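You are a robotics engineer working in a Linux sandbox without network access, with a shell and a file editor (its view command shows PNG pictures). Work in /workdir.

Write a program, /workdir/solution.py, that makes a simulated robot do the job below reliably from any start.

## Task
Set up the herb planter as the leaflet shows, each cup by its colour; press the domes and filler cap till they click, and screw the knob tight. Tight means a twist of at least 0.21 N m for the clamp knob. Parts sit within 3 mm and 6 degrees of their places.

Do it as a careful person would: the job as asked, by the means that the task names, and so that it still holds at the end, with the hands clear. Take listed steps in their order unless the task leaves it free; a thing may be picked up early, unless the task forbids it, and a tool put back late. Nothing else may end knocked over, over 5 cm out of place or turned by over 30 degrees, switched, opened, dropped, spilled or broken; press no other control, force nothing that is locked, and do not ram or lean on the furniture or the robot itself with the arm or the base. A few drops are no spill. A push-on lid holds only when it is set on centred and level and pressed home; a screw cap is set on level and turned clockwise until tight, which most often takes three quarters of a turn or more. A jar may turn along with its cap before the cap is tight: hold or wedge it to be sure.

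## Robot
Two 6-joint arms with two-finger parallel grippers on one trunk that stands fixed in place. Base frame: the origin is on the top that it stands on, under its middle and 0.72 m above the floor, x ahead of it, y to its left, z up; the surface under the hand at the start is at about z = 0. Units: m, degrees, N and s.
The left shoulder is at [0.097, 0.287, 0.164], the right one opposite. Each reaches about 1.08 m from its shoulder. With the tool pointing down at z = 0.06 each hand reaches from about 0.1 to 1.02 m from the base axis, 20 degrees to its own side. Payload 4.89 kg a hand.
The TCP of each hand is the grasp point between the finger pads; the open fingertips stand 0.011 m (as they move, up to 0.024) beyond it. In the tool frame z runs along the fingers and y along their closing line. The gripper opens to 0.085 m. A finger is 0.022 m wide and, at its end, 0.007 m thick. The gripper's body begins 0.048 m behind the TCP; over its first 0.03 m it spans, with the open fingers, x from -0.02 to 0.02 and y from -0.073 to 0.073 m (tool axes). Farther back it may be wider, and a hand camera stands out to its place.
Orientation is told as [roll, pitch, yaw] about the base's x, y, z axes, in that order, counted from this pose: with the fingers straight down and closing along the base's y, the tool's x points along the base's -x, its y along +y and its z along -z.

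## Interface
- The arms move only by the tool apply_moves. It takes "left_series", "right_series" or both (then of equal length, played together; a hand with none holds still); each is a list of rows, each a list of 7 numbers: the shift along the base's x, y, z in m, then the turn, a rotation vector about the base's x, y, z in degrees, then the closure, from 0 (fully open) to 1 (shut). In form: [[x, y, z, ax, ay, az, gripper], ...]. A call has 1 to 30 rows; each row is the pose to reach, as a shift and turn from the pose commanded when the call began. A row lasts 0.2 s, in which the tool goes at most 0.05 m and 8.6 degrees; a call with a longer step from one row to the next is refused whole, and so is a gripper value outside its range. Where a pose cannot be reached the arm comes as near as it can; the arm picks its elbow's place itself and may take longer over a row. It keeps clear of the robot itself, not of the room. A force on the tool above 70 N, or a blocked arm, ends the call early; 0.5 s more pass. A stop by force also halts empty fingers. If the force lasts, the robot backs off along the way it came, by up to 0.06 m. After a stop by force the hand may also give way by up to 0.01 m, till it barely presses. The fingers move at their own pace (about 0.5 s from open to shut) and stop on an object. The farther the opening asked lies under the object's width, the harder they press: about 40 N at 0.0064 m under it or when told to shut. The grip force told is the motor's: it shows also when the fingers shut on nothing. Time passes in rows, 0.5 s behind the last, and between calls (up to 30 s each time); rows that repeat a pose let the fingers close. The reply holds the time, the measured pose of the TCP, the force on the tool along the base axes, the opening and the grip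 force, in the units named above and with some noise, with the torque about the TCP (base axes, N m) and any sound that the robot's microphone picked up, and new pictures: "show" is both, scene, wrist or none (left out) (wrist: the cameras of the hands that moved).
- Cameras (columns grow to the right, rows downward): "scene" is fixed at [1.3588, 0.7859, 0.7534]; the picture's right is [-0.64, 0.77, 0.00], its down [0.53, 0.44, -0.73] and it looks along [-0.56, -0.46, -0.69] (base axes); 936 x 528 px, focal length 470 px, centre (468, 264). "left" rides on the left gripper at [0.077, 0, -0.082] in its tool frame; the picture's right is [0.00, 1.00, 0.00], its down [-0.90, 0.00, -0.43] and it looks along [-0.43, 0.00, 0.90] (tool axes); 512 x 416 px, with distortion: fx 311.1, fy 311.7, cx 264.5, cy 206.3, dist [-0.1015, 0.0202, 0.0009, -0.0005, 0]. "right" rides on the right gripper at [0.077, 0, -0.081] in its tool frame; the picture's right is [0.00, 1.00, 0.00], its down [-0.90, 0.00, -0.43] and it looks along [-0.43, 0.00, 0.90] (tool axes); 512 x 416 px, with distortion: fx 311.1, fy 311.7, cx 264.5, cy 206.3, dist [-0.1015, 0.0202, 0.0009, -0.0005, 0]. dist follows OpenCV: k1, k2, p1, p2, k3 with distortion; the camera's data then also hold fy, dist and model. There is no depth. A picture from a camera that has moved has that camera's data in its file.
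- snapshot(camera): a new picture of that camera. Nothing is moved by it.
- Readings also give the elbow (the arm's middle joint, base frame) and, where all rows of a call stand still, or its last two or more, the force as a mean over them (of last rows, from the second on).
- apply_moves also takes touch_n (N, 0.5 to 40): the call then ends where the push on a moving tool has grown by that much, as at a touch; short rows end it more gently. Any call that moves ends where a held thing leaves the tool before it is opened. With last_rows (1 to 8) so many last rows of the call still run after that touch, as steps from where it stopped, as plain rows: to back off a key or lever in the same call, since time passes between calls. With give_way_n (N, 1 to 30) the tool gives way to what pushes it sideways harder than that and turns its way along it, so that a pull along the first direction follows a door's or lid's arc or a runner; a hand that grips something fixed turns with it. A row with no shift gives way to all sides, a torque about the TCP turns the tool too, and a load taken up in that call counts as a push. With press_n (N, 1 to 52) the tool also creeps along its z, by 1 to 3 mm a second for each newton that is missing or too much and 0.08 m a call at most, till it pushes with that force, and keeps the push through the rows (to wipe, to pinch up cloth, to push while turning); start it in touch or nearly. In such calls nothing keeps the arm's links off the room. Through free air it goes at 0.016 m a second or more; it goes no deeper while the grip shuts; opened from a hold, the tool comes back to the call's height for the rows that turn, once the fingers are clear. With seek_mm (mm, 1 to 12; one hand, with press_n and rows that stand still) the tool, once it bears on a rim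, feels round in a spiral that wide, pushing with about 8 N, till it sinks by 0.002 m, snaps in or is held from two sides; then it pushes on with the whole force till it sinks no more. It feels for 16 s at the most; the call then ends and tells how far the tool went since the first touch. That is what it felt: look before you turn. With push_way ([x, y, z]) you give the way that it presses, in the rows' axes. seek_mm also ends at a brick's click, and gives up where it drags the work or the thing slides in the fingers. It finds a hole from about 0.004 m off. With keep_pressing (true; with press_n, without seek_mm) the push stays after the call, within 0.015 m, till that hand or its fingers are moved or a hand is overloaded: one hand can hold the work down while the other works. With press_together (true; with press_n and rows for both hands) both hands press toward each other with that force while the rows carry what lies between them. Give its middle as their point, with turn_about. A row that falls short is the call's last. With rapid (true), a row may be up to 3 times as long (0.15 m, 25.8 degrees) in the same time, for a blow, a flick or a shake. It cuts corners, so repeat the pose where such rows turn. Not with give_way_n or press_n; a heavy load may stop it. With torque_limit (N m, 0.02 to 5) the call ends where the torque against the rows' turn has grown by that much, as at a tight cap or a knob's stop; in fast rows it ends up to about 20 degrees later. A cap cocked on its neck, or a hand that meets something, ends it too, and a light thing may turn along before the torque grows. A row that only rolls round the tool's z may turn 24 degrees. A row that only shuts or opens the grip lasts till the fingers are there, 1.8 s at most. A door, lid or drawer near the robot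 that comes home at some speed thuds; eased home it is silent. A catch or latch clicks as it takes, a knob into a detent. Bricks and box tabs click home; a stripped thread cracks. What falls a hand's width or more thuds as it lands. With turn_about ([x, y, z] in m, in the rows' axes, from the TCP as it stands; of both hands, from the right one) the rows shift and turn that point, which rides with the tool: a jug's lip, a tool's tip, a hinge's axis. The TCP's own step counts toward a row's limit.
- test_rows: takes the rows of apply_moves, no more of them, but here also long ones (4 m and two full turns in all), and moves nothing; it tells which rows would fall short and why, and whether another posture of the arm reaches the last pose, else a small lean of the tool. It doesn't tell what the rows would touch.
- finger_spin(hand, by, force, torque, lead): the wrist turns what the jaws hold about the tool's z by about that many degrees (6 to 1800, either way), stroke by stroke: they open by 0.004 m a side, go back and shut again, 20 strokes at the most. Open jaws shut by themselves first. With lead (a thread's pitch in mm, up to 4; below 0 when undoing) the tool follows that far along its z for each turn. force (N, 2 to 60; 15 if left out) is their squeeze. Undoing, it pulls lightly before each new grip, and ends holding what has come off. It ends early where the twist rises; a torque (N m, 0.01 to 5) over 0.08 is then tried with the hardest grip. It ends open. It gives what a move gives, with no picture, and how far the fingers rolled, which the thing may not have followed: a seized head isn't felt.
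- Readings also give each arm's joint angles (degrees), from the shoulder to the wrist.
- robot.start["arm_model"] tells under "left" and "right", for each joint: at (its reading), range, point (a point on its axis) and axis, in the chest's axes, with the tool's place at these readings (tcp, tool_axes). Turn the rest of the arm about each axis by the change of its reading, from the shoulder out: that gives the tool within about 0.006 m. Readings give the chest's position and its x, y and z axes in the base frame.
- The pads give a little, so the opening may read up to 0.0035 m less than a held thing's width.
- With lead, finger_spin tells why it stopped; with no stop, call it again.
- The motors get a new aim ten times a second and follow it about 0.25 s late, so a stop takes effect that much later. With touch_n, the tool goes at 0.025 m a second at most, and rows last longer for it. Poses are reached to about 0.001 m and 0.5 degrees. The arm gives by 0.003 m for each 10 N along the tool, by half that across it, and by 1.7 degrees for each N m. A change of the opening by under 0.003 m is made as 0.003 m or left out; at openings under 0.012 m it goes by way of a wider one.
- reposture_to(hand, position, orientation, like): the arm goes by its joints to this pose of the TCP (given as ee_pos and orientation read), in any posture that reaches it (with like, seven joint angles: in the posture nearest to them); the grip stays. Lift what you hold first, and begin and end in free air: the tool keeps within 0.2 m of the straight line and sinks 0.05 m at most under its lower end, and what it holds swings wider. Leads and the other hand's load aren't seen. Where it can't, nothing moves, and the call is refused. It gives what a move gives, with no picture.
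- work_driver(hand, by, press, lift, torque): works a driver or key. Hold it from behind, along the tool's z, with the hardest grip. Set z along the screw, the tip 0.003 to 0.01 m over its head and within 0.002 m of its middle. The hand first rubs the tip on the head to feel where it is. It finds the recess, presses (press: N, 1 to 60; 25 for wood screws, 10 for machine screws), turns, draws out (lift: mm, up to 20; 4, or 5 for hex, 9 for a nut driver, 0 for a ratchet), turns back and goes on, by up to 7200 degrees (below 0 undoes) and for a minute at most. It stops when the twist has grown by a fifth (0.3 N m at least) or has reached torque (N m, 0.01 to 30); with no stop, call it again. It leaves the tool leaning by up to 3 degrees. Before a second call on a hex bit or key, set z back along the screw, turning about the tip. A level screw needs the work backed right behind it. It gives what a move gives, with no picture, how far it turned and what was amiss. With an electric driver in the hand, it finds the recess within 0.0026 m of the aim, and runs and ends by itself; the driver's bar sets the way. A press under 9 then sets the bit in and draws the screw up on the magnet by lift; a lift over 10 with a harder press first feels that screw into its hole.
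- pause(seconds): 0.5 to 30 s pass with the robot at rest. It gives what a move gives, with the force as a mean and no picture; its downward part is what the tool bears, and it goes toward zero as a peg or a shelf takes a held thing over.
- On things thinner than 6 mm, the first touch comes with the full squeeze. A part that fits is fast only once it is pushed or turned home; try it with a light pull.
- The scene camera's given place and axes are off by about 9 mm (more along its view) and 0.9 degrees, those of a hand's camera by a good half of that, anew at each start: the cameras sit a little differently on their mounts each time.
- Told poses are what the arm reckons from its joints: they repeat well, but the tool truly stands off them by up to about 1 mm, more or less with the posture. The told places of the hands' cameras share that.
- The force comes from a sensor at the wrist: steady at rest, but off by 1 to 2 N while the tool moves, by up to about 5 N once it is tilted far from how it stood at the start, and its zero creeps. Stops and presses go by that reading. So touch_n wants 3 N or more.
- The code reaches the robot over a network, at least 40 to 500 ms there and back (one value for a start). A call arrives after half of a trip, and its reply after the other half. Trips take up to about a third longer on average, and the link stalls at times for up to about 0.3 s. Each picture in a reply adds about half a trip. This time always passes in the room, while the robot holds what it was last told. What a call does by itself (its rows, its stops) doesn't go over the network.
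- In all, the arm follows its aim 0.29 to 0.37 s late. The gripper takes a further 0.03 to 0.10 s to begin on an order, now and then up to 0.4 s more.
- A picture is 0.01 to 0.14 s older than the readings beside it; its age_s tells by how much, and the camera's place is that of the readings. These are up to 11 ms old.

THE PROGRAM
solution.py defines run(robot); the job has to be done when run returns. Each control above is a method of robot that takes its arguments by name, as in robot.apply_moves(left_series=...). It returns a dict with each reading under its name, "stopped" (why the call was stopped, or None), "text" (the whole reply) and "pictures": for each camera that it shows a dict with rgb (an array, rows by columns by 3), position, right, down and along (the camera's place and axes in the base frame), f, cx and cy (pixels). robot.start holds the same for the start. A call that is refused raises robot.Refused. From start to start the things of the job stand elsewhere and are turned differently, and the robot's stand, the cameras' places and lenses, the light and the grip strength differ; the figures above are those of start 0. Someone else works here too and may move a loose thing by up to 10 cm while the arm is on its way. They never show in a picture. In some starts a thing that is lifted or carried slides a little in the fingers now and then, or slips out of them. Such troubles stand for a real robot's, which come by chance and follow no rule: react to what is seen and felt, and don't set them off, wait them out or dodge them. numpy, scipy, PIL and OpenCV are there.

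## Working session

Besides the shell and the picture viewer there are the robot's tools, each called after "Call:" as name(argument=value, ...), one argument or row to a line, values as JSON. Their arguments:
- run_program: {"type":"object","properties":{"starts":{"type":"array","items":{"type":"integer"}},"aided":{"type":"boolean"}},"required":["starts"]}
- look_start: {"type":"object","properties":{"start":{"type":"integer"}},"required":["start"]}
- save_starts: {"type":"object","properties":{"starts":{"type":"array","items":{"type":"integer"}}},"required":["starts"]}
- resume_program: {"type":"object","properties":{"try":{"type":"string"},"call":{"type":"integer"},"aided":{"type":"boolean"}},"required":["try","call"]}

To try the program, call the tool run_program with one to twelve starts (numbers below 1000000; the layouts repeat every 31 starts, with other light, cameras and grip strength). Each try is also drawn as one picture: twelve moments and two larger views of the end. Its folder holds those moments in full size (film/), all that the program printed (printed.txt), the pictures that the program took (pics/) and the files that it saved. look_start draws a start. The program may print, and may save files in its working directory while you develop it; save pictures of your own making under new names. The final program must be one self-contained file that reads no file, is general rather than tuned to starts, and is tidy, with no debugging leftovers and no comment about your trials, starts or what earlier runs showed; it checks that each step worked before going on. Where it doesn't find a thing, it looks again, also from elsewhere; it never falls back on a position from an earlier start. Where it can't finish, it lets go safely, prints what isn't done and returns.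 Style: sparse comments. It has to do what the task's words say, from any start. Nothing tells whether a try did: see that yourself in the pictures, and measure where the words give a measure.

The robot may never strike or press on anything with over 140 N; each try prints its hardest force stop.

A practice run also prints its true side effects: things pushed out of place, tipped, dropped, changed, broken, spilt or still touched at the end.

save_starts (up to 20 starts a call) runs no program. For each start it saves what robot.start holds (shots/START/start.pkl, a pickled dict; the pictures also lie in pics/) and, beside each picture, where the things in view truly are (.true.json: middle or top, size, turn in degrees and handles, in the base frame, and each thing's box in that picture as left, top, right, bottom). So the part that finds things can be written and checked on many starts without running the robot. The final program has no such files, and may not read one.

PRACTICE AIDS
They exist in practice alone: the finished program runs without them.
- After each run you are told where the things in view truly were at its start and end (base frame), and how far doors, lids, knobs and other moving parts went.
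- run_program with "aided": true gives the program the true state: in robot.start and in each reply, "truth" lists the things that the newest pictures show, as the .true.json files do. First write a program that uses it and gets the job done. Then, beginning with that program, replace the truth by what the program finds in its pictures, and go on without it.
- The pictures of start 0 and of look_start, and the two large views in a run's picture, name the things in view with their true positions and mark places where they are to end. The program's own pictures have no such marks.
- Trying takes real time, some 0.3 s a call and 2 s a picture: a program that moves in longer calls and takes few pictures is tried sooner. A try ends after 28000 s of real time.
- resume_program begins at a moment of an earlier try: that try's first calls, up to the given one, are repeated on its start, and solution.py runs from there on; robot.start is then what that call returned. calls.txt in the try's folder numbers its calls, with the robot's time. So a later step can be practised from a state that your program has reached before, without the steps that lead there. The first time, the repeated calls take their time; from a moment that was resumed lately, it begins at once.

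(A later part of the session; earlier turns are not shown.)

```bash
cd /workdir && sed -n 296,332p src/i_job.py; cat src/g_find.py
```

```text
        self.line(here.shifted(ways[int(np.argmax(np.minimum(rooms, 0.002)))]), 0.012)

    def set_aside(self):
        """Sets the held thing down where it can be taken better."""
        (thing, hold), grip = self.held, self.grip
        tool = self.planner.resting_place(thing, hold, grip.width, self.hand.pose, self.hand.joints, grip.seat)
        tool = tool or grip.tool
        self.travel(tool.shifted(0.04 * Z))
        self.picture()
        if angle_between(self.held[1].axis, hold.axis) > 12:
            raise Mishap(f"the {thing.name} has swung in the fingers")
        goal, here = tool @ hold, self.hand.pose
        R = align(thing.pose.axis, goal.axis) @ here.R
        tool = Pose(goal.p - R @ self.held[1].p, R)
        self.line(tool.shifted(0.03 * Z))
        self.line(tool.shifted(-0.005 * Z), 0.003, touch=TOUCH - 1)
        note("aside", thing.name, goal.p / MM, f"tilt {goal.tilt:.0f} tool {angle_between(tool.axis, -Z):.0f}", (self.hand.pose.p - tool.p) / MM)  # dev
        self.release()

    def aimed(self, seat):
        """The tool pose nearest to the present one that has the held part on its seat."""
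        (thing, hold), goal = self.held, self.planner.goal(seat)
        now = self.hand.pose @ hold
        if thing.kind.period:
            R = max((goal.R @ spin for spin in thing.kind.spins), key=lambda R: np.trace(R.T @ now.R))
        else:
            R = align(now.axis, goal.axis) @ now.R
        return Pose(goal.p, R) @ hold.inv

    def height_left(self, seat):
        return (self.hand.pose @ self.held[1]).p[2] - self.planner.goal(seat).p[2]

    def aim(self, seat):
        """Fits the held part and what takes it in one picture; tells whether that is where it was."""
        thing, hold = self.held
        found = self.world.fix_host(seat, [self.picture()])
        if angle_between(self.held[1].axis, hold.axis) > 8 or np.linalg.norm(self.held[1].p - hold.p) > 0.008:


# ---------------------------------------------------------------- finding things

class Thing:
    def __init__(self, kind, pose, score=0.0):
        self.kind, self.shape, self.name, self.pose, self.score = kind, kind.shape, kind.name, pose, score
        self.home, self.failures, self.missed = False, 0, []

    @property
    def middle(self):
        return self.pose(self.shape.middle)


def overlaps(a, b):
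    """Whether two things of one kind are too near each other to be two."""
    return a.name == b.name and spread(a.middle, b.middle) < max(0.8 * np.ptp(a.shape.corners, axis=0).min(), 0.018)


def evidence(views, tint, points):
    """The mean, over the pictures that show them, of a colour at these points."""
    total, count = np.zeros((2,) + points.shape[:-1])
    for view in views:
        uv = view.project(points)
        seen = sample(view.clear, uv)
        total += sample(view.tint(tint), uv) * seen
        count += seen
    return total / 255 / (count + 0.3)


def grid(centre, half, cell):
    steps = np.arange(-round(half / cell), round(half / cell) + 1) * cell
    return np.stack(np.meshgrid(centre[0] + steps, centre[1] + steps, indexing="ij"), -1)


def with_height(xy, z):
    return np.concatenate([xy, np.broadcast_to(z, xy.shape[:-1])[..., None]], -1)


def contrast(views, kind, pose, blockers):
    """How much more of its colour lies just inside a thing's outline than outside."""
    gains = []
    for view in views:
        eye, shape = view.pose.p, kind.shape
        index, outline = shape.visible(pose.local(eye))
        index = index[outline]
        points = pose(shape.points[index])
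        uv = view.project(points)
        along = view.project(points + shape.tangents[index] @ pose.R.T * MM) - uv
        out = along[:, ::-1] * [1, -1] / (np.linalg.norm(along, axis=1, keepdims=True) + 1e-9)
        bulge = view.project(points + (shape.first + shape.second)[index] @ pose.R.T * MM) - uv
        width = max(2.5, 0.0024 * view.focal[0] / np.linalg.norm(eye - pose(shape.middle)))
        out *= np.where(np.sum(out * bulge, 1) < 0, -width, width)[:, None]
        keep = view.shows(points) & (sample(view.clear, uv + out) > 0)
        for other, place in blockers:
            keep &= ~other.crossings(place.local(points), place.local(eye))[0]
        gains += list(view.excess(kind.edge_tint, uv - out, uv + out)[keep])
    return np.sum(gains) / (len(gains) + 5)


def deck_way_round(views, pose):
    """Of the deck's two ways round, the one whose filler hole lies where the pictures show no white."""
    poses = [pose, pose @ Pose(R=about_z(180))]
    whites = [np.concatenate([sample(v.tint("white"), v.project(hole))[v.shows(hole)] for v in views])
              for hole in (p(circle(5, DECK_THICK, *FILLER_HOLE, n=8)) for p in poses)]
    return poses[int(min(map(len, whites)) > 0 and whites[1].mean() < whites[0].mean() - 50)]


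def in_fingers(view, kind, tool, pose, pivot):
    """Fits a held thing, which may have slid down or swung about a pivot between the pads."""
    shape, across = kind.shape, tool.R[:, 1]
    down = unit(across * across[2] - Z)

    def fitted(start, slack=(4, 1, 4, 1, 9, 0.5), reaches=(20, 14, 9, 6, 4, 3, 2)):
        return Thing(kind, *fit([view], shape, start, slack, reaches, kind.edge_tint, axes=tool.R, pivot=pivot))

    best = fitted(pose, (0.8, 0.5, 0.8, 0.4, 1, 0.5), (6, 4, 3, 2, 2))
    free = max(fitted(pose), fitted(pose, (3, 1, 3, 4, 4, 2), (8, 6, 4, 3, 2, 2)), key=lambda thing: thing.score)
    note("hold", kind.name, *[f"{tool.local(t.pose.p) / MM - tool.local(pose.p) / MM} {turn_of(t.pose.R @ pose.R.T) @ across:.1f} {t.score:.2f}" for t in (best, free)])  # dev
    shift = np.linalg.norm(view.project(free.pose(shape.outline)) - view.project(best.pose(shape.outline)), axis=1)
    rise = free.pose(pose.local(pivot))[2] - pivot[2]
    if free.score > best.score + (0.07 if shift.max() > 2.5 else 0.2) + 30 * max(rise - MM, 0):
        best = free
    if best.score < 0.5:
        swung = [Pose(pivot, turn(swing * across)) @ Pose(-pivot) @ pose for swing in (0, 20, 45, 70, 100, -20, -45, -70, -100)]
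        fits = [fitted(start.shifted(slide * down)) for start in swung for slide in (0, 0.009, 0.018, 0.027, -0.009)
                if start(shape.centre)[2] < pose(shape.centre)[2] + 0.014 and shape.distance(start.local(pivot - slide * down)) < 0.009]
        other = max(fits, key=lambda thing: thing.score)
        note("hold search", kind.name, tool.local(other.pose.p) / MM - tool.local(pose.p) / MM, f"{turn_of(other.pose.R @ pose.R.T) @ across:.1f} {other.score:.2f}")  # dev
        best = other if other.score > max(best.score + 0.15, free.score + 0.05, 0.47) else best
    return best


class World:
    """What is known of the things on the table."""

    def __init__(self, base):
        self.things, self.mirages, self.base, self.edges = [], [], base, None
        self.centre, self.reach = base[:2] + [0.5, -0.04], 0.72

    def map_table(self, views):
        xy = grid(self.centre, self.reach + 0.15, 0.01)
        labels, _ = ndimage.label(ndimage.binary_opening(evidence(views, "table", with_height(xy, 0)) > 0.6,
                                                         np.ones((3, 3))))
        self.edges = ConvexHull(xy[(np.bincount(labels.ravel()) > 20)[labels] & (labels > 0)]).equations

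    def inset(self, xy):
        """How far points lie inside the table's edge."""
        return -(xy[..., :2] @ self.edges[:, :2].T + self.edges[:, 2]).max(-1)

    def all(self, name):
        return [thing for thing in self.things if thing.name == name]

    def one(self, name):
        return next(iter(self.all(name)), None)

    def loose(self):
        return [thing for thing in self.things if thing.kind.grips and not thing.home]

    @contextlib.contextmanager
    def without(self, thing):
        things, self.things = self.things, [other for other in self.things if other is not thing]
        yield
        self.things = things

    def ground(self, xy, under=1.0, skip=()):
        """The height of the surface that a loose thing would lie on."""
        z = np.zeros(np.shape(xy)[:-1])
        for thing in self.things:
            top = thing.pose.p[2] + {"tray": 0.008, "stand": 0.008, "deck": 0.005, "tank": 0.004}.get(thing.name, 9)
            if top < under and thing not in skip:
                low, high = np.vstack(thing.shape.solids[0]).min(0), np.vstack(thing.shape.solids[0]).max(0)
                local = thing.pose.local(with_height(np.asarray(xy), top))
                z = np.where(((local > low) & (local < high))[..., :2].all(-1), np.maximum(z, top), z)
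        return z

    def resting(self, kind, pose, skip):
        """The poses that a thing may settle in about a given one, also across the edge of a board."""
        middle = pose(kind.shape.middle)
        R = kind.nearest_rest(pose)[1]
        if kind.level:
            return [kind.lying(R, *middle[:2], kind.floor)]
        flat = kind.lying(R, *middle[:2], 0)
        points, middle, under = flat(kind.shape.points), flat(kind.shape.centre), middle[2] + 0.01
        points = points[points[:, 2] < 0.012]
        rises = self.ground(points[:, :2], under, skip) - points[:, 2]
        if np.ptp(rises + points[:, 2]) < MM:
            return [flat.shifted(rises.max() * Z)]
        poses = []
        for offset in (0 * X, X, Y, -X, -Y):
            plane = linprog([*(0.002 + kind.shape.size / 25) * offset[:2], 1], -with_height(points[:, :2] - middle[:2], 1), -rises,
                            bounds=[(-0.45, 0.45)] * 2 + [(-1, 1)]).x
            leaning = Pose(middle, align(Z, [-plane[0], -plane[1], 1])) @ Pose(-middle) @ flat
            corners = leaning(kind.shape.points)
            if all(apart(kind, leaning, other)[1] > 3 for other in poses):
                poses.append(leaning.shifted((self.ground(corners[:, :2], under, skip) - corners[:, 2]).max() * Z))
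        return poses

    def unlikeliness(self, kind, pose, skip):
        """A penalty for a pose that floats, is sunk into the ground or leans on nothing."""
        points = pose(kind.shape.points[::3])
        heights = points[:, 2] - self.ground(points[:, :2], pose(kind.shape.middle)[2] + 0.01, skip)
        gaps = np.min([t.kind.body.distance(t.pose.local(points)) for t in self.things if t not in skip]
                      + [points[:, 2] + 1], 0)
        loose = min(heights.min(), max(gaps.min(), 0)) if heights.min() > 0 else -np.percentile(heights, 3)
        leaning = all(angle_between(pose.axis, rest.axis) > 7 for rest in self.resting(kind, pose, skip))
        return 0.03 * np.clip(loose / MM - 1.5, 0, 8) + 0.15 * (leaning and gaps[heights > 0.005].min(initial=1) > 0.003)

    def blockers(self, point, radius, views, skip=()):
        """Things that may hide some of a ball from these pictures."""
        found = []
        for thing in self.things:
            if thing in skip or thing.name == "stand" and thing.shape.distance(thing.pose.local(point)) < 0:
                continue
            lines = np.vstack([np.linspace(point, view.pose.p, 40) for view in views])
            if thing.kind.body.distance(thing.pose.local(lines)).min() < radius:
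                found.append((thing.kind.body, thing.pose))
        return found

    def best_views(self, views, kind, pose, skip=(), most=5):
        """The nearest pictures that show a thing well."""
        points = pose(kind.shape.probes(2 * MM, 30)[0])
        ranked = []
        for view in views:
            seen = view.shows(points)
            if seen.mean() > 0.25:
                for shape, place in self.blockers(pose(kind.shape.middle), kind.shape.radius, [view], skip):
                    seen &= ~shape.crossings(place.local(points), place.local(view.pose.p))[0]
                if seen.mean() > 0.25:
                    ranked.append((seen.mean() / np.linalg.norm(view.pose.p - points.mean(0)), len(ranked), view))
        return [view for *_, view in sorted(ranked, reverse=True)[:most]]

    def refine(self, kind, pose, views, skip=(), play=5.0, reaches=(6, 4, 3, 2, 2)):
        """Fits a thing as it rests flat and, if that explains the pictures clearly worse, leaning on something."""
        views = self.best_views(views, kind, pose, skip)
        if not views:
            return Thing(kind, pose)
        middle = pose(kind.shape.middle)
        blockers = self.blockers(middle, kind.shape.radius, views, skip)

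        def fitted(start, slack, handicap):
            result, score = fit(views, kind.shape, start, slack, reaches, kind.edge_tint, blockers)
            if kind.edge_tint:
                score = np.sqrt(score * max(contrast(views, kind, result, blockers), 0.02))
            if kind is KINDS["deck"]:
                result = deck_way_round(views, result)
            handicap += 0.2 * sum(t.kind is kind and spread(t.middle, middle) < 0.015 for t in self.mirages)
            return Thing(kind, result, score - handicap - kind.doubt * (kind.nearest_rest(result)[0] > 0))

        rests = self.resting(kind, pose, skip)
        spin = 0 if kind.period == 0 and abs(kind.nearest_rest(pose)[1][2, 2]) > 0.99 else 2 * play
        sway = [2 * (angle_between(rest.axis, kind.nearest_rest(rest)[1][:, 2]) > 1) for rest in rests]
        best = max((fitted(rest, [play, play, 0.4, s, s, spin], 0) for rest, s in zip(rests, sway)), key=lambda t: t.score)
        if kind.level:
            best.pose.p[2] = rests[0].p[2]
        if kind.level or best.score > 0.85:
            return best
        leaning = all(np.linalg.norm(r.p - pose.p) > 0.002 or angle_between(r.axis, pose.axis) > 3 for r in rests)
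        free = fitted(pose if leaning else best.pose, [play, play, play, 9, 9, spin], 0.05)
        free.score -= self.unlikeliness(kind, free.pose, skip)
        return max(best, free, key=lambda thing: thing.score)

    def spots(self, kind, views, centre, reach, most, skip):
        """Places where the pictures agree on a patch of the thing's colour and size."""
        shape = kind.shape
        cell = np.clip(shape.size / 16, 4 * MM, 16 * MM)
        xy = grid(centre, reach, cell)
        low = kind.lying(kind.rests[0], 0, 0, 0)(shape.middle)[2]
        points = with_height(xy, kind.floor + low if kind.level else self.ground(xy, skip=skip) + min(low, 0.02))
        patch = evidence(views, kind.tint, points)
        blur = max(np.ptp(shape.corners, axis=0)[:2].min() / 4 / cell, 0.8)
        patch = ndimage.gaussian_filter(patch, blur) - 0.8 * ndimage.gaussian_filter(patch, 3 * blur)
        peaks = (patch == ndimage.maximum_filter(patch, int(2.5 * blur) * 2 + 1)) & (patch > 0.03)
        patch *= np.interp(self.inset(xy), [-0.16, -0.15, -0.02], [0, 0.5, 1])
        peaks &= (patch > 0) & (spread(xy, self.base[:2]) > 0.2) & (spread(xy, 0) > 0.1) & (xy[..., 0] > 0)
        for leaflet in set(self.all("leaflet")) - set(skip):
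            peaks &= LEAFLET.distance(leaflet.pose.local(with_height(xy, 0.001))) > 0
        return points[peaks][np.argsort(-patch[peaks])][:most]

    def guesses(self, kind, views, spot, rests, skip):
        """The resting poses near a spot that best match where the pictures show the thing's colour."""
        shape = kind.shape
        cell = np.clip(shape.size / 22, 2.5 * MM, 12 * MM)
        half = 8 * cell + shape.radius + 3 * cell
        ground = kind.floor if kind.level else float(self.ground(spot[:2], skip=skip))
        levels = ground + np.arange(0, np.ptp(shape.corners[:, 2]) + (0 if kind.level else 0.03), cell) + cell / 2
        xy = grid(spot, half, cell)
        near = [v for v in views if v.shows(spot + shape.corners[::7] - shape.middle).any()]
        volume = evidence(near, kind.tint, np.stack([with_height(xy, z) for z in levels], 2))
        corner = np.r_[xy[0, 0], levels[0]]
        shifts = with_height(grid((0, 0), 8, 1), 0).reshape(-1, 3).astype(int)
        found = []
        for k, rest in enumerate(rests):
            period = kind.period if abs(rest[2, 2]) > 0.99 else 360
            for yaw in np.arange(0, max(period, 1), 7.5 if shape.size > 0.1 else 15):
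                pose = kind.lying(about_z(yaw) @ rest, *spot[:2], ground)
                means = []
                for probes in shape.probes(cell):
                    index = np.round((pose(probes) - corner) / cell).astype(int)
                    index[:, 2] = np.clip(index[:, 2], 0, len(levels) - 1)
                    means.append(volume[tuple(np.moveaxis(index + shifts[:, None], -1, 0))].mean(1))
                score = means[0] - 0.8 * means[1]
                found.append((score.max(), k, pose.shifted(shifts[score.argmax()] * cell)))
        distinct = []
        for score, k, pose in sorted(found, key=lambda f: -f[0]):
            rivals = [other for _, rest, other in distinct if rest == k]
            if len(rivals) < (2 if len(rests) > 1 else 3) and all(apart(kind, pose, o)[1] > 40 for o in rivals):
                distinct.append((score, k, pose))
        return [(score, pose) for score, _, pose in distinct if not self.taken(kind, pose, skip)]

    def taken(self, kind, pose, skip=()):
        """Whether a known thing already fills this place."""
        points, others = pose(kind.shape.probes(3 * MM, 40)[0]), [t for t in self.things if t not in skip]
        return any(overlaps(Thing(kind, pose), thing) for thing in others) or any(
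            np.mean(thing.kind.body.distance(thing.pose.local(points)) < 0.001) > 0.45
            for thing in others if kind.level or thing.kind.tint != "wood")

    def second_thoughts(self, thing, views, skip):
        """Tries the poses that look much alike: any rest of a squat thing or the pump, a lying post or the leaflet shifted."""
        kind, middle, poses = thing.kind, thing.shape.middle, []
        if kind.shape.size < 0.03 and 0.3 < thing.score < 0.8:
            turns = [about_z(yaw) @ rest for rest in kind.rests for yaw in range(0, 360, 30 if rest[2, 0] ** 2 > 0.5 else 360)]
            poses = [Pose(thing.middle, R) @ Pose(-middle) for R in turns]
        elif kind.name == "pump" and 0.25 < thing.score < 0.7:
            body, level = 0.017 * Z, thing.pose.R[:, np.abs(thing.pose.R[2, :2]).argmin()]
            poses = [Pose(thing.pose(body), about_z(heading(level) + yaw) @ rest) @ Pose(-body)
                     for rest in kind.rests for yaw in range(0, 360, 90)]
        elif kind.name == "post" and thing.score < 0.6 and thing.pose.tilt > 60:
            poses = [thing.pose @ Pose(middle + shift * Z, turn(flip * X)) @ Pose(-middle)
                     for shift in np.arange(-0.06, 0.061, 0.008) for flip in (0, 180)]
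        elif kind.name == "leaflet" and thing.score < 0.55:
            starts = [thing.pose @ Pose(shift * Y, about_z(yaw)) for shift in (0, 0.04, -0.04) for yaw in (0, 10, -10)]
            poses = [fit(views, LEAFLET, start, [20, 20, 0.4, 0, 0, 8], (40, 28, 20, 14, 9), "white")[0]
                     for start in starts]
        return max([thing] + [self.refine(kind, pose, views, skip) for pose in poses], key=lambda t: t.score)

    def examine(self, kind, views, spot, guesses, skip):
        """The best fit among first guesses; where that is poor, among leaning and shifted ones too."""
        large = kind.shape.size > 0.1

        def best(poses, *others):
            reaches = (14, 9, 6, 4, 3, 2) if large else (6, 4, 3, 2)
            fits = [self.refine(kind, pose, views, skip, 10 if large else 5, reaches) for pose in poses]
            return max(fits + list(others), key=lambda t: t.score)

        thing = best([pose for score, pose in guesses if score > 0.55 * guesses[0][0]])
        thing = self.second_thoughts(thing, views, skip)
        if thing.score < 0.6 and guesses[0][0] > 0.15:
            if large:
                poses = [thing.pose @ Pose(kind.shape.size / 8 * d) for d in (0 * X, X, -X, Y, -Y)]
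                poses.append(thing.pose @ Pose(2 * kind.shape.solids[0][0].mean(0) * [1, 1, 0], about_z(180)))
            else:
                leans = [turn([0, tilt, 0]) for tilt in (18, 45, 135)]
                poses = [thing.pose] + [pose for _, pose in self.guesses(kind, views, spot, leans, skip)[:3]]
            thing = best(poses, thing)
        return thing

    def search(self, kind, views, centre, reach, count=1, skip=()):
        """The best matches for a kind of thing among those not yet known."""
        options = [(spot, self.guesses(kind, views, spot, kind.rests, skip))
                   for spot in self.spots(kind, views, centre, reach, count + 5, skip)]
        options = sorted([o for o in options if o[1]], key=lambda o: -o[1][0][0])
        found = []
        for spot, guesses in options:
            sure = sum(thing.score > 0.55 for thing in found) >= count
            if guesses[0][0] < (0.7 * options[count - 1][1][0][0] if sure else 0.08):
                break
            if any(t.score > 0.55 and spread(t.middle, guesses[0][1](kind.shape.middle)) < 0.015 for t in found):
                continue
            thing = self.examine(kind, views, spot, guesses, skip)
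            twins = [t for t in found if overlaps(t, thing)]
            if not self.taken(kind, thing.pose, skip) and all(t.score < thing.score for t in twins):
                found = [t for t in found if t not in twins] + [thing]
        return sorted([t for t in found if t.score > 0.25], key=lambda thing: -thing.score)[:count]

    def well_seen(self, thing, views):
        return max(view.shows(thing.pose(thing.shape.outline)).mean() for view in views) > 0.6

    def planter(self):
        return [thing for thing in self.things if thing.home or thing.name == "tank"]

    def anchor(self):
        """The part by which the planter is followed."""
        return next((thing for thing in self.things if thing.kind is SEATED_DECK), self.one("tank"))

    def put(self, thing, pose):
        """Gives a thing a new pose; the tank and the parts in it move as one."""
        motion = pose @ thing.pose.inv
        motion.R = turn(turn_of(motion.R))
        for other in self.planter() if thing in self.planter() else [thing]:
            other.pose = motion @ other.pose

    def track(self, thing, views):
        """Finds a thing again, where it was or, in the newest picture, nearby."""
        found = self.refine(thing.kind, thing.pose, views, [thing], reaches=(9, 6, 4, 3, 2, 2))
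        found = self.second_thoughts(found, views, [thing])
        if found.score < 0.5:
            skip = self.planter() if thing in self.planter() else [thing]
            others = self.search(thing.kind, views if thing.kind.level else views[-1:], thing.middle, 0.15, 1, skip)
            note("track", thing.name, f"{found.score:.2f}", [((t.middle - thing.middle) / MM, round(t.pose.tilt), round(float(t.score), 2)) for t in others])  # dev
            needed = max(found.score + 0.2, 0.5) if thing.kind.level else max(found.score + 0.1, 0.38)
            found = next((t for t in others if t.score > needed), found)
        if found.score < 0.25 or any(overlaps(found, other) for other in self.things if other is not thing):
            return False
        if thing.kind is SEATED_DECK and abs(wrap(found.pose.yaw - thing.pose.yaw)) > 90:
            found.pose = found.pose @ Pose(R=about_z(180))
        self.put(thing, found.pose)
        thing.score = found.score
        return True

    def refit(self, thing, views, slack, reaches=(6, 4, 3, 2, 2), **options):
        """Fits a part of the planter about its known pose; returns the pose and how well the pictures confirm it."""
        blockers = self.blockers(thing.middle, thing.shape.radius, views, [thing])
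        return fit(views, thing.shape, thing.pose, slack, reaches, thing.kind.edge_tint, blockers, **options)

    def fix_host(self, seat, views):
        """Refits the planter, and then the part of it that has this seat; tells whether it is there."""
        host = self.one(seat.host)
        for part in dict.fromkeys([self.anchor(), self.one("tank")]):
            pose, score = max((self.refit(part, views, [1.5, 1.5, 0.6, 0, 0, 1], reaches)
                               for reaches in ((3, 2, 2), (9, 6, 4, 3, 2, 2))), key=lambda f: f[1])
            note("anchor", part.name, (pose.p - part.pose.p) / MM, f"{wrap(pose.yaw - part.pose.yaw):.2f} {score:.2f}")  # dev
            if score > 0.35:
                self.put(part, Pose([*pose.p[:2], part.pose.p[2]], pose.R))
                break
        if host is self.anchor():
            return score > 0.35
        mouth = (host.pose @ seat.place)(seat.depth * Z)
        if host.name == "post":
            pose, own = max((self.refit(host, views, [0.4, 0.4, 0.2, 1, 1, 2], (reach, 6, 4, 3, 2, 2), focus=mouth,
                                        pivot=host.pose(0.02 * Z)) for reach in (6, 11, 18)), key=lambda f: f[1])
        else:
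            pose, own = self.refit(host, views, [0.8, 0.8, 0.1, 0, 0, 0], (7, 5, 3, 2, 2),
                                   focus=mouth if host.name == "tank" else None)
        note("host", host.name, ((pose @ seat.place)(seat.depth * Z) - mouth) / MM, f"{wrap(pose.yaw - host.pose.yaw):.2f} {own:.2f}")  # dev
        if own > 0.35:
            host.pose = pose
        return score > 0.35 or own > 0.5

    def post_in_holder(self, views):
        """The post, if the pictures show its edges over the stand's holder; that also tells the stand's way round."""
        options = []
        for stand in self.all("stand"):
            for quarter in range(4):
                start = stand.pose @ Pose(R=about_z(90 * quarter))
                board = self.examine(stand.kind, views, start.p, [(1, start)], [stand]).pose
                start = board @ at(*POST_HOLDER)
                pose, edges = fit(self.best_views(views, KINDS["post"], start, [stand]), POST, start,
                                  [2, 2, 0.4, 1.5, 1.5, 3], (6, 4, 3, 2), blockers=[(STAND, board)], pivot=start.p)
                options.append((edges, quarter, pose, board))
                if edges > 0.5:
                    break
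            edges, _, pose, board = max(options)
            if edges > 0.3:
                stand.pose = board
                return [Thing(KINDS["post"], pose, edges)]
        return []

    def complete(self, views, names):
        """Looks through the pictures for the things of these kinds that aren't known yet."""
        for kind in (KINDS[name] for name in names):
            missing = kind.count - len(self.all(kind.name))
            if missing:
                self.things += (kind.name == "post" and self.post_in_holder(views)
                                or self.search(kind, views, self.centre, self.reach, missing))
            if kind.name == "leaflet":
                for view in views:
                    self.hide_leaflet(view)

    def hide_leaflet(self, view):
        for leaflet in self.all("leaflet"):
            face = leaflet.pose(np.mgrid[-0.211:0.2111:12j, 0:1:9j].reshape(2, -1).T @ [X, LEAFLET_TOP])
            face = face[view.pose.local(face)[:, 2] > 0.04]
            if len(face) > 2:
                mask = np.zeros_like(view.clear)
                view.cover(cv2.fillConvexPoly(mask, cv2.convexHull(np.int32(view.project(face))), 1), 0)

    def height_error(self, views):
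        """How much too high the pictures put the large things that stand on the table."""
        errors = [fit(self.best_views(views, t.kind, t.pose, [t]), t.shape, t.pose, [4, 4, 6, 0, 0, 2],
                      (6, 4, 3, 2, 2), t.kind.tint)[0].p[2] for t in self.all("tank") + self.all("tray")]
        return np.mean(errors or [0])


def apart(kind, a, b):
    """Distance and angle between two poses of a thing, as far as its symmetry lets one tell."""
    middle = kind.shape.middle
    if kind.period == 0:
        return np.linalg.norm(a(middle) - b(middle)), angle_between(a.axis, b.axis)
    angles = [np.linalg.norm(turn_of(a.R.T @ b.R @ about_z(spin))) for spin in range(0, 360, kind.period)]
    return np.linalg.norm(a(middle) - b(middle)), min(angles)
```

```bash
cd /workdir && cat src/c_parts.py src/d_fit.py src/f_see.py devrun.py
```

```text
# ---------------------------------------------------------------- the kit (mm; origin under each part)

PUMP_SEAT = (-28, 18, 5)
SOCKET, POST_HOLDER = (0, 87, 20), (88, -26.5, 8)
DECK_SEAT, DECK_THICK = 72, 5
STICK_HOLE, FILLER_HOLE = (-34, -44), (34, -38)
CUP_HOLES = {"blue": (-88, 32), "orange": (88, 32), "yellow": (88, -32), "purple": (-88, -32)}


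def bracket(side):
    outline = [(11.7, 20.1), (26.1, 20.1), (26.1, -20.1), (11.7, -20.1),
               (11.7, -16.4), (22.4, -16.4), (22.4, 16.4), (11.7, 16.4)]
    return np.array([[PUMP_SEAT[0] + side * x, PUMP_SEAT[1] + y, 14.5] for x, y in outline[::-side]]) * MM


def grille(side):
    return rectangle(-13.7, 13.7, 10.7, 27, 16.2)[:, [0, 2, 1]] * [-side, side, 1]


def walls(thick, top):
    return [box(-130, 130, 70 - thick, 70, 0, top), box(-130, 130, -70, thick - 70, 0, top),
            box(130 - thick, 130, -70, 70, 0, top), box(-130, thick - 130, -70, 70, 0, top)]


TANK = Shape([rounded(-130, 130, -70, 70, 0.3, 82, 4.4), box(-17, 17, 69, 104, 0, 60)],
             [rectangle(-10.3, 10.3, 76.7, 97.3, 60), bracket(-1), bracket(1)], mouth=(120, 60, 78))
DECK = Shape([box(-125.2, 125.2, -65, 65, 1, DECK_THICK), box(-5.5, 5.5, -19, 30, DECK_THICK, 29)],
             holes=[[circle(radius, z, *place, n=n) for z in (-0.2, DECK_THICK - 0.2)] for radius, place, n in
                    [(4.4, STICK_HOLE, 16), (10.7, FILLER_HOLE, 24), *[(16.8, p, 36) for p in CUP_HOLES.values()]]])
LAMP = Shape([rounded(-99.6, 99.6, -110.2, -62.1, 0.9, 18.5, 2.3), box(-12, 12, -62.1, -17, 0.6, 18.3),
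              square(17, 0.6, 18.3)], holes=[square(7.5, 0.6, 18.3)], step=2, most=25)
POST = Shape([square(10, 0, 170), square(7, 170, 184) + square(5.5, 184, 187)[1:],
              [circle(radius, z, n=16) for radius, z in ((3.8, 187), (3.8, 198.3), (3.1, 199.8))]],
             [rectangle(-7, 7, -7, 7, 184)], step=1.5, most=14)
PUMP = Shape([rounded(-21.9, 21.9, -15.9, 15.9, 0, 34, 2.9), lathe((5.8, 34), (5.8, 58))],
             [circle(3.9, 58, n=12), grille(1), grille(-1)], 2)
CUP = Shape([lathe((13, 0), (16.5, 40.3)), lathe((22, 40.3), (22, 49.5)), lathe((17.8, 49.5), (17.8, 56.4))],
            [circle(14.1, 56.4)])
PELLET = Shape([lathe((10.2, 0), (12.8, 61.8))], [circle(3.5, 61.8, n=12)], 2)
DOME = Shape([lathe((21.5, 0), (21.5, 24.5), (19.8, 29.9), (15.6, 33.8), (10.6, 35.3))], [circle(19.4, 0)], clear=True)
STICK = Shape([lathe((2.6, 0), (4, 4), (4, 49.7)), lathe((8.7, 49.7), (8.7, 65.7), (7.7, 66.7))], step=2)
CAP = Shape([lathe((8.2, 0), (10.2, 3), (10.7, 6), (10.7, 9.4)), lathe((13.9, 9.4), (13.9, 22.7), (12.7, 23.9))],
            step=2)
KNOB = Shape([lathe((14.4, 0), (15, 15.2), (12.1, 20))], [circle(12.1, 20)], 2)
TRAY = Shape([box(-135, 135, -150, 150, 0, 8), box(-125, 125, -58, -18, 8, 24), square(15, 8, 38, 33, 112)],
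             [circle(11.4, 24, x, -38, n=16) for x in (-99, -33, 33, 99)], step=5)
STAND = Shape([box(-135, 135, -150, 150, 0, 8), square(20, 8, 38, *POST_HOLDER[:2])], step=5)
LEAFLET_TOP = np.array([0, 153, 264.3]) * MM
LEAFLET = Shape([[rectangle(-211, 211, 0, 3, 0), rectangle(-211, 211, -1.5, 1.5, 0) + LEAFLET_TOP],
                 box(-211, 211, 3, 193, 0, 3)], step=7)
TANK_WALLS = Shape(walls(8, 72) + walls(3.8, 81) + [box(-130, 130, -70, 70, 0, 4), box(-17, 17, 69, 104, 0, 60),
                                                    box(-54, -2, -2, 38, 4, 14.4)], step=50)


def at(x, y, z):
    return Pose(np.array([x, y, z]) * MM)


class Kind:
    """A sort of thing.

    rests: the tilts it can lie in, the usual one first; period: its symmetry in degrees (0: round);
    grips: (point, width, bite, closing line or None for any across its axis), in mm;
    floor: the height at which it stands, if it always stands level."""

    def __init__(self, name, shape, tint, rests=(0,), period=0, count=1, grips=(), doubt=0.03, floor=None):
        self.name, self.shape, self.tint, self.period, self.count = name, shape, tint, period, count
        self.grips, self.doubt, self.body = grips, doubt, TANK_WALLS if shape is TANK else shape
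        self.rests = [turn(rest if np.ndim(rest) else [0, rest, 0]) for rest in rests]
        self.spins, self.stands = [about_z(spin) for spin in range(0, 360, period or 15)], rests[0] == 0
        self.floor, self.level, self.edge_tint = floor, floor is not None, None if tint == "metal" else tint

    def lying(self, R, x, y, ground):
        """The pose in which the thing, turned by R, rests with its middle over x, y."""
        middle = R @ self.shape.middle
        return Pose([x - middle[0], y - middle[1], ground - (self.shape.corners @ R[2]).min()], R)

    def plain(self, pose):
        """The same pose with a round thing rolled so that its y is level."""
        return pose if self.period else Pose(pose.p, about_z(heading(pose.axis)) @ turn([0, pose.tilt, 0]))

    def nearest_rest(self, pose):
        """The number of the resting attitude that is nearest to a pose, and that attitude."""
        R = self.plain(pose).R
        ups = [(k, R @ spin @ rest[2]) for k, rest in enumerate(self.rests) for spin in self.spins]
        k, up = max(ups, key=lambda u: u[1][2])
        return k, align(up, Z) @ R


KINDS = {kind.name: kind for kind in [
    Kind("leaflet", LEAFLET, "white", period=360, floor=0), Kind("tank", TANK, "green", period=360, floor=0),
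    Kind("tray", TRAY, "wood", period=360, floor=0), Kind("stand", STAND, "wood", period=360, floor=0),
    Kind("deck", DECK, "white", period=360, grips=[((0, 0, 18), 12, 10, X)]),
    Kind("lamp", LAMP, "black", period=360, grips=[((0, -47, 9.5), 24, 6, X)]),
    Kind("post", POST, "metal", (0, 90), 90, grips=[((0, 0, 148), 20, 12, X), ((0, 0, 148), 20, 12, Y)]),
    *[Kind(colour, CUP, colour, (0, 77.5, 180), grips=[((0, 0, 46), 44, 4, None), ((0, 0, 28), 56.4, 6, Z)])
      for colour in CUP_HOLES],
    Kind("stick", STICK, "red", (84, 0, 180), grips=[((0, 0, 58), 17.4, 6, None), ((0, 0, 30), 8, 3, None)], doubt=0),
    Kind("cap", CAP, "teal", (0, 90, 180), grips=[((0, 0, 17.5), 27.8, 6, None), ((0, 0, 12), 24, 6, Z)]),
    Kind("knob", KNOB, "lime", (0, 90, 180), grips=[((0, 0, 11), 29.8, 5.5, None), ((0, 0, 10), 20, 6, Z)], doubt=0.1),
    Kind("pump", PUMP, "black", (0, 90, (90, 0, 0)), 180, grips=[((0, 0, 24), 44, 9, X), ((0, 0, 24), 32, 9, Y)]),
    Kind("pellet", PELLET, "brown", (0, 87.6, 180), count=4, grips=[((0, 0, 56), 25.2, 5, None)], doubt=0.06),
    Kind("dome", DOME, "glass", (0, 90, 180), count=4, grips=[((0, 0, 15), 42.8, 10, None)], doubt=0.12)]}
SEATED_DECK = Kind("deck", DECK, "white", period=360, floor=(DECK_SEAT + 1) * MM)


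# ---------------------------------------------------------------- fitting shapes to pictures

def match_edges(view, shape, pose, reach, tint=None, blockers=(), focus=None):
    """Looks across each seen edge of the shape for the picture's edge, up to `reach` pixels off."""
    eye = view.pose.p
    index, outline = shape.visible(pose.local(eye))
    points = pose(shape.points[index])
    uv = view.project(points)
    keep = view.shows(points)
    if focus is not None:
        keep &= np.linalg.norm(points - focus, axis=1) < 0.03
    for other, place in blockers:
        keep &= ~other.crossings(place.local(points), place.local(eye))[0]
    index, outline, points, uv = index[keep], outline[keep], points[keep], uv[keep]
    if not len(index):
        return None
    along = view.project(points + shape.tangents[index] @ pose.R.T * MM) - uv
    normal = along[:, ::-1] * [1, -1] / (np.linalg.norm(along, axis=1, keepdims=True) + 1e-9)
    outward = view.project(points + (shape.first + shape.second)[index] @ pose.R.T * MM) - uv
    normal *= np.where(np.sum(normal * outward, 1) < 0, -1, 1)[:, None]
    steps = np.arange(-reach - 2.5, reach + 2.6, 0.5)
    line = uv[:, None] + steps[None, :, None] * normal[:, None]
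    side = normal[:, None, ::-1] * [0.8, -0.8]
    colour = sum(sample(view.smooth, line + k * side) for k in (-1, 0, 1)) / 3
    level = ndimage.uniform_filter1d(colour.mean(2), 15, axis=1)[:, 4:-4]
    strength = np.linalg.norm(colour[:, 6:-2] - colour[:, 2:-6], axis=2) / (level + 40)
    left, mid, right = strength[:, :-2], strength[:, 1:-1], strength[:, 2:]
    worth = mid / (mid + 0.25) * ((mid >= left) & (mid > right) & (mid > 0.05))
    worth *= sample(view.clear, line[:, 5:-5])
    if tint is not None:
        drop = np.maximum(view.excess(tint, line[:, :-10], line[:, 10:]), 0)
        worth *= np.where(outline[:, None], 0.3 + 1.2 * drop, 0.7)
    offsets = steps[5:-5]
    best = np.argmax(worth * np.exp(-(offsets / reach) ** 2), 1)
    pick = np.arange(len(best)), best
    fine = 0.25 * (left - right)[pick] / np.minimum((left - 2 * mid + right)[pick], -1e-6)
    target = uv + normal * (offsets[best] + np.clip(fine, -0.25, 0.25))[:, None]
    return index, target, normal, worth[pick]


def edge_misses(view, shape, pose, match):
    index, target, normal, _ = match
    return np.sum((view.project(pose(shape.points[index])) - target) * normal, 1)


def solve(misses, weights, slack, pull, scale):
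    """Robust Gauss-Newton step; `slack` is each unknown's prior spread about `pull`."""
    base = misses(np.zeros(len(slack)))
    jacobian = np.stack([(misses(d) - base) / 1e-5 for d in np.eye(len(slack)) * 1e-5], 1)
    prior, x = np.diag(1 / slack ** 2), np.zeros(len(slack))
    for _ in range(5):
        w = weights / (1 + ((base + jacobian @ x) / scale) ** 2) ** 2 / scale ** 2 * 0.1
        x = np.linalg.solve(jacobian.T @ (jacobian * w[:, None]) + prior, prior @ pull - jacobian.T @ (w * base))
    return x


def fit(views, shape, start, slack, reaches=(9, 6, 4, 3, 2, 2), tint=None, blockers=(), axes=np.eye(3), pivot=None,
        focus=None):
    """Refines a pose; slack gives the play in mm and degrees along and about `axes`; only edges near `focus` count.

    Returns the pose and the share of the shape's edges that the pictures confirm."""
    pivot = start(shape.middle) if pivot is None else pivot
    frame = Pose(pivot, axes)
    slack = np.r_[np.array(slack[:3]) * MM, np.radians(slack[3:])] + 1e-7
    inner, x, matches = frame.inv @ start, np.zeros(6), []

    def placed(step):
        return frame.nudged(step) @ inner

    for reach in reaches:
        matches = [(v, match_edges(v, shape, placed(x), reach, tint, blockers, focus)) for v in views]
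        matches = [(v, m) for v, m in matches if m]
        if not matches:
            return start, 0.0

        def misses(d):
            pose = placed(x + d)
            return np.concatenate([edge_misses(v, shape, pose, m) for v, m in matches])

        x = x + solve(misses, np.concatenate([m[3] for _, m in matches]), slack, -x, 0.45 * reach)
    found = np.concatenate([m[3] for _, m in matches])
    good = np.exp(-misses(np.zeros(6)) ** 2 / 1.5) * np.minimum(1, found / 0.2)
    return placed(x), good.sum() / (len(good) + 10)


# ---------------------------------------------------------------- camera calibration

def landmarks(view, sift):
    grey = cv2.cvtColor(view.rgb.astype(np.uint8), cv2.COLOR_RGB2GRAY)
    keys, codes = sift.detectAndCompute(grey, cv2.erode((view.clear * 255).astype(np.uint8), np.ones((13, 13))))
    if len(keys) < 2:
        return None
    return view.rays([k.pt for k in keys]) @ view.pose.R, codes


def calibrate(views):
    """The camera's true seat on the hand: the one under which rays to the same landmark meet."""
    sift = cv2.SIFT_create(700, 3, 0.012, 10, 1.6, True)
    seen = [(v.told, *m) for v in views for m in [landmarks(v, sift)] if m]
    pairs = [(i, j, seen[i][1][m.queryIdx], seen[j][1][m.trainIdx])
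             for i in range(len(seen)) for j in range(i) if 0.03 < spread(seen[i][0].p, seen[j][0].p) < 0.5
             for m, n in cv2.BFMatcher().knnMatch(seen[i][2], seen[j][2], k=2) if m.distance < 0.72 * n.distance]
    first, second, ray_a, ray_b = map(np.array, zip(*pairs))

    def misses(x):
        cameras = [told.nudged(x) for told, _, _ in seen]
        p, R = np.array([c.p for c in cameras]), np.array([c.R for c in cameras])
        a, b = np.einsum("nij,nj->ni", R[first], ray_a), np.einsum("nij,nj->ni", R[second], ray_b)
        across_a, across_b = np.cross(p[first] - p[second], a), np.cross(p[first] - p[second], b)
        return views[0].focal[0] * np.sum(across_a * b, 1) / np.sqrt(np.sum(across_a ** 2 + across_b ** 2, 1))

    x, slack = np.zeros(6), np.r_[[6 * MM] * 3, np.radians([0.7] * 3)]
    for scale in (6, 4, 2.5, 1.5, 1, 0.7, 0.5):
        x = x + solve(lambda d: misses(x + d), np.ones(len(first)), slack, -x, scale)
    return Pose().nudged(x)


def table_grey(views):
    pixels = np.vstack([v.smooth[v.clear > 0][::23] for v in views]) + 4
    features = np.c_[np.log(pixels[:, [0, 2]] / pixels[:, 1:2]), np.log(pixels[:, 1])]
    mode = np.array([-0.04, -0.03, 4.7])
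    for width in (0.15, 0.1, 0.07, 0.05, 0.04, 0.04):
        weights = np.exp(-0.5 * np.sum(((features - mode) / [width, width, 6 * width]) ** 2, 1))
        mode = weights @ features / weights.sum()
    return np.exp([mode[0], 0, mode[1]] + mode[2])


import os, pickle, sys, time, traceback
np.set_printoptions(precision=1, suppress=True, linewidth=200)
JOB, LOG = None, open("log.txt", "a")
class Counted:
    def __init__(self, robot, n=0): self._r, self.n, self.t, self.last = robot, n, 0, None
    def __getattr__(self, name):
        f = getattr(self._r, name)
        if name in ("start", "Refused") or not callable(f): return f
        def g(**k):
            r = f(**k); self.n += 1; self.t = r.get("time_s", self.t)
            if name == "snapshot": self.last = r["pictures"][k["camera"]]
            if name == "snapshot" and JOB:
                os.makedirs("looks", exist_ok=True)
                pickle.dump(dict(pic=self.last, ee=JOB.hand.pose.p, R=JOB.hand.pose.R, w=JOB.hand.width, state=state(JOB)), open(f"looks/{self.n:03d}.pkl", "wb"))
            heard = [l for l in r.get("text", "").splitlines() if l.startswith("heard")]
            if heard: note(*heard)
            return r
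        return g
def note(*a):
    print(f"{JOB.robot.n} {JOB.robot.t:.0f}s" if JOB else "", *a, flush=True, file=LOG)
def pr(p): return p and (p.p, p.R)
def state(j):
    return dict(n=j.robot.n, mount=pr(j.mount), grey=j.grey, edges=j.world.edges, leaf=pr(j.leaflet_place), closure=j.hand.closure,
                things=[(t.name, t.pose.p, t.pose.R, t.score, t.home) for t in j.world.things], held=j.held and (j.world.things.index(j.held[0]), pr(j.held[1])))
def restore(j, s):
    j.mount, j.grey, j.world.edges, j.leaflet_place, j.hand.closure = Pose(*s["mount"]), s["grey"], s["edges"], s["leaf"] and Pose(*s["leaf"]), s["closure"]
    j.world.things = []
    for n, p, R, sc, home in s["things"]:
        t = Thing(SEATED_DECK if n == "deck" and home else KINDS[n], Pose(p, turn(turn_of(R))), sc); t.home = home; j.world.things.append(t)
real_run, real_init, real_do, real_survey = run, Job.__init__, Job.do, Job.survey
RESUME = None
ONLY = None
INJECT = {}
real_lower, real_aimed = Job.lower, Job.aimed
def injected(self, seat):
    rng = np.random.default_rng(self.robot.n); size = INJECT.get(seat.part, 0) if self.tries == 1 else 0
    off = size * MM * about_z(rng.uniform(0, 360)) @ X; yaw = rng.choice([0, 0.15, -0.3]) * (seat.part == "deck" and size > 0)
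    if size: note("inject", off / MM, yaw)
    self.aimed = lambda s: Pose(real_aimed(self, s).p + off, about_z(yaw) @ real_aimed(self, s).R)
    try: real_lower(self, seat)
    finally: del self.aimed
Job.lower = injected
def run(robot):
    global RESUME
    if robot.start.get("time_s", 0) > 1:
        RESUME = pickle.load(open(open("/workdir/resume.txt").read().strip(), "rb"))
        robot.start.setdefault("arm_model", pickle.load(open("/workdir/arm_model.pkl", "rb")))
    def init(self, r):
        global JOB
        real_init(self, r); JOB = self
    def do(self, seat, early=False):
        k = SEATS.index(seat)
        if RESUME and k < RESUME["k"] or ONLY and k not in ONLY: return True
        pickle.dump(dict(state(self), k=k), open(f"state{k}{'e' * early}.pkl", "wb")); note("==== STEP", 15.5 if early else k, seat.part, f"cpu {time.process_time():.0f}")
        return real_do(self, seat, early)
    Job.__init__, Job.do = init, do
    if RESUME: Job.survey = lambda self: restore(self, RESUME)
    try:
        real_run(Counted(robot, RESUME["n"] if RESUME else 0))
    except Exception:
        traceback.print_exc(file=LOG); print("CRASH")
    note("END", f"cpu {time.process_time():.0f}")
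real_screw = Job.screw
def probed(self):
    real_screw(self)
    start, centre, out = self.hand.pose, (self.hand.pose @ self.held[1]).p, []
    for k in range(12):
        here = self.hand.pose
        self.hand.follow([Pose(centre, about_z(-0.7)) @ Pose(-centre) @ here] * 3)
        out.append((round(float(wrap(self.hand.pose.yaw - start.yaw)), 1), float(self.hand.read("moment")[2])))
        if out[-1][1] > 0.27: break
    note("probe", out)
Job.screw = probed
```

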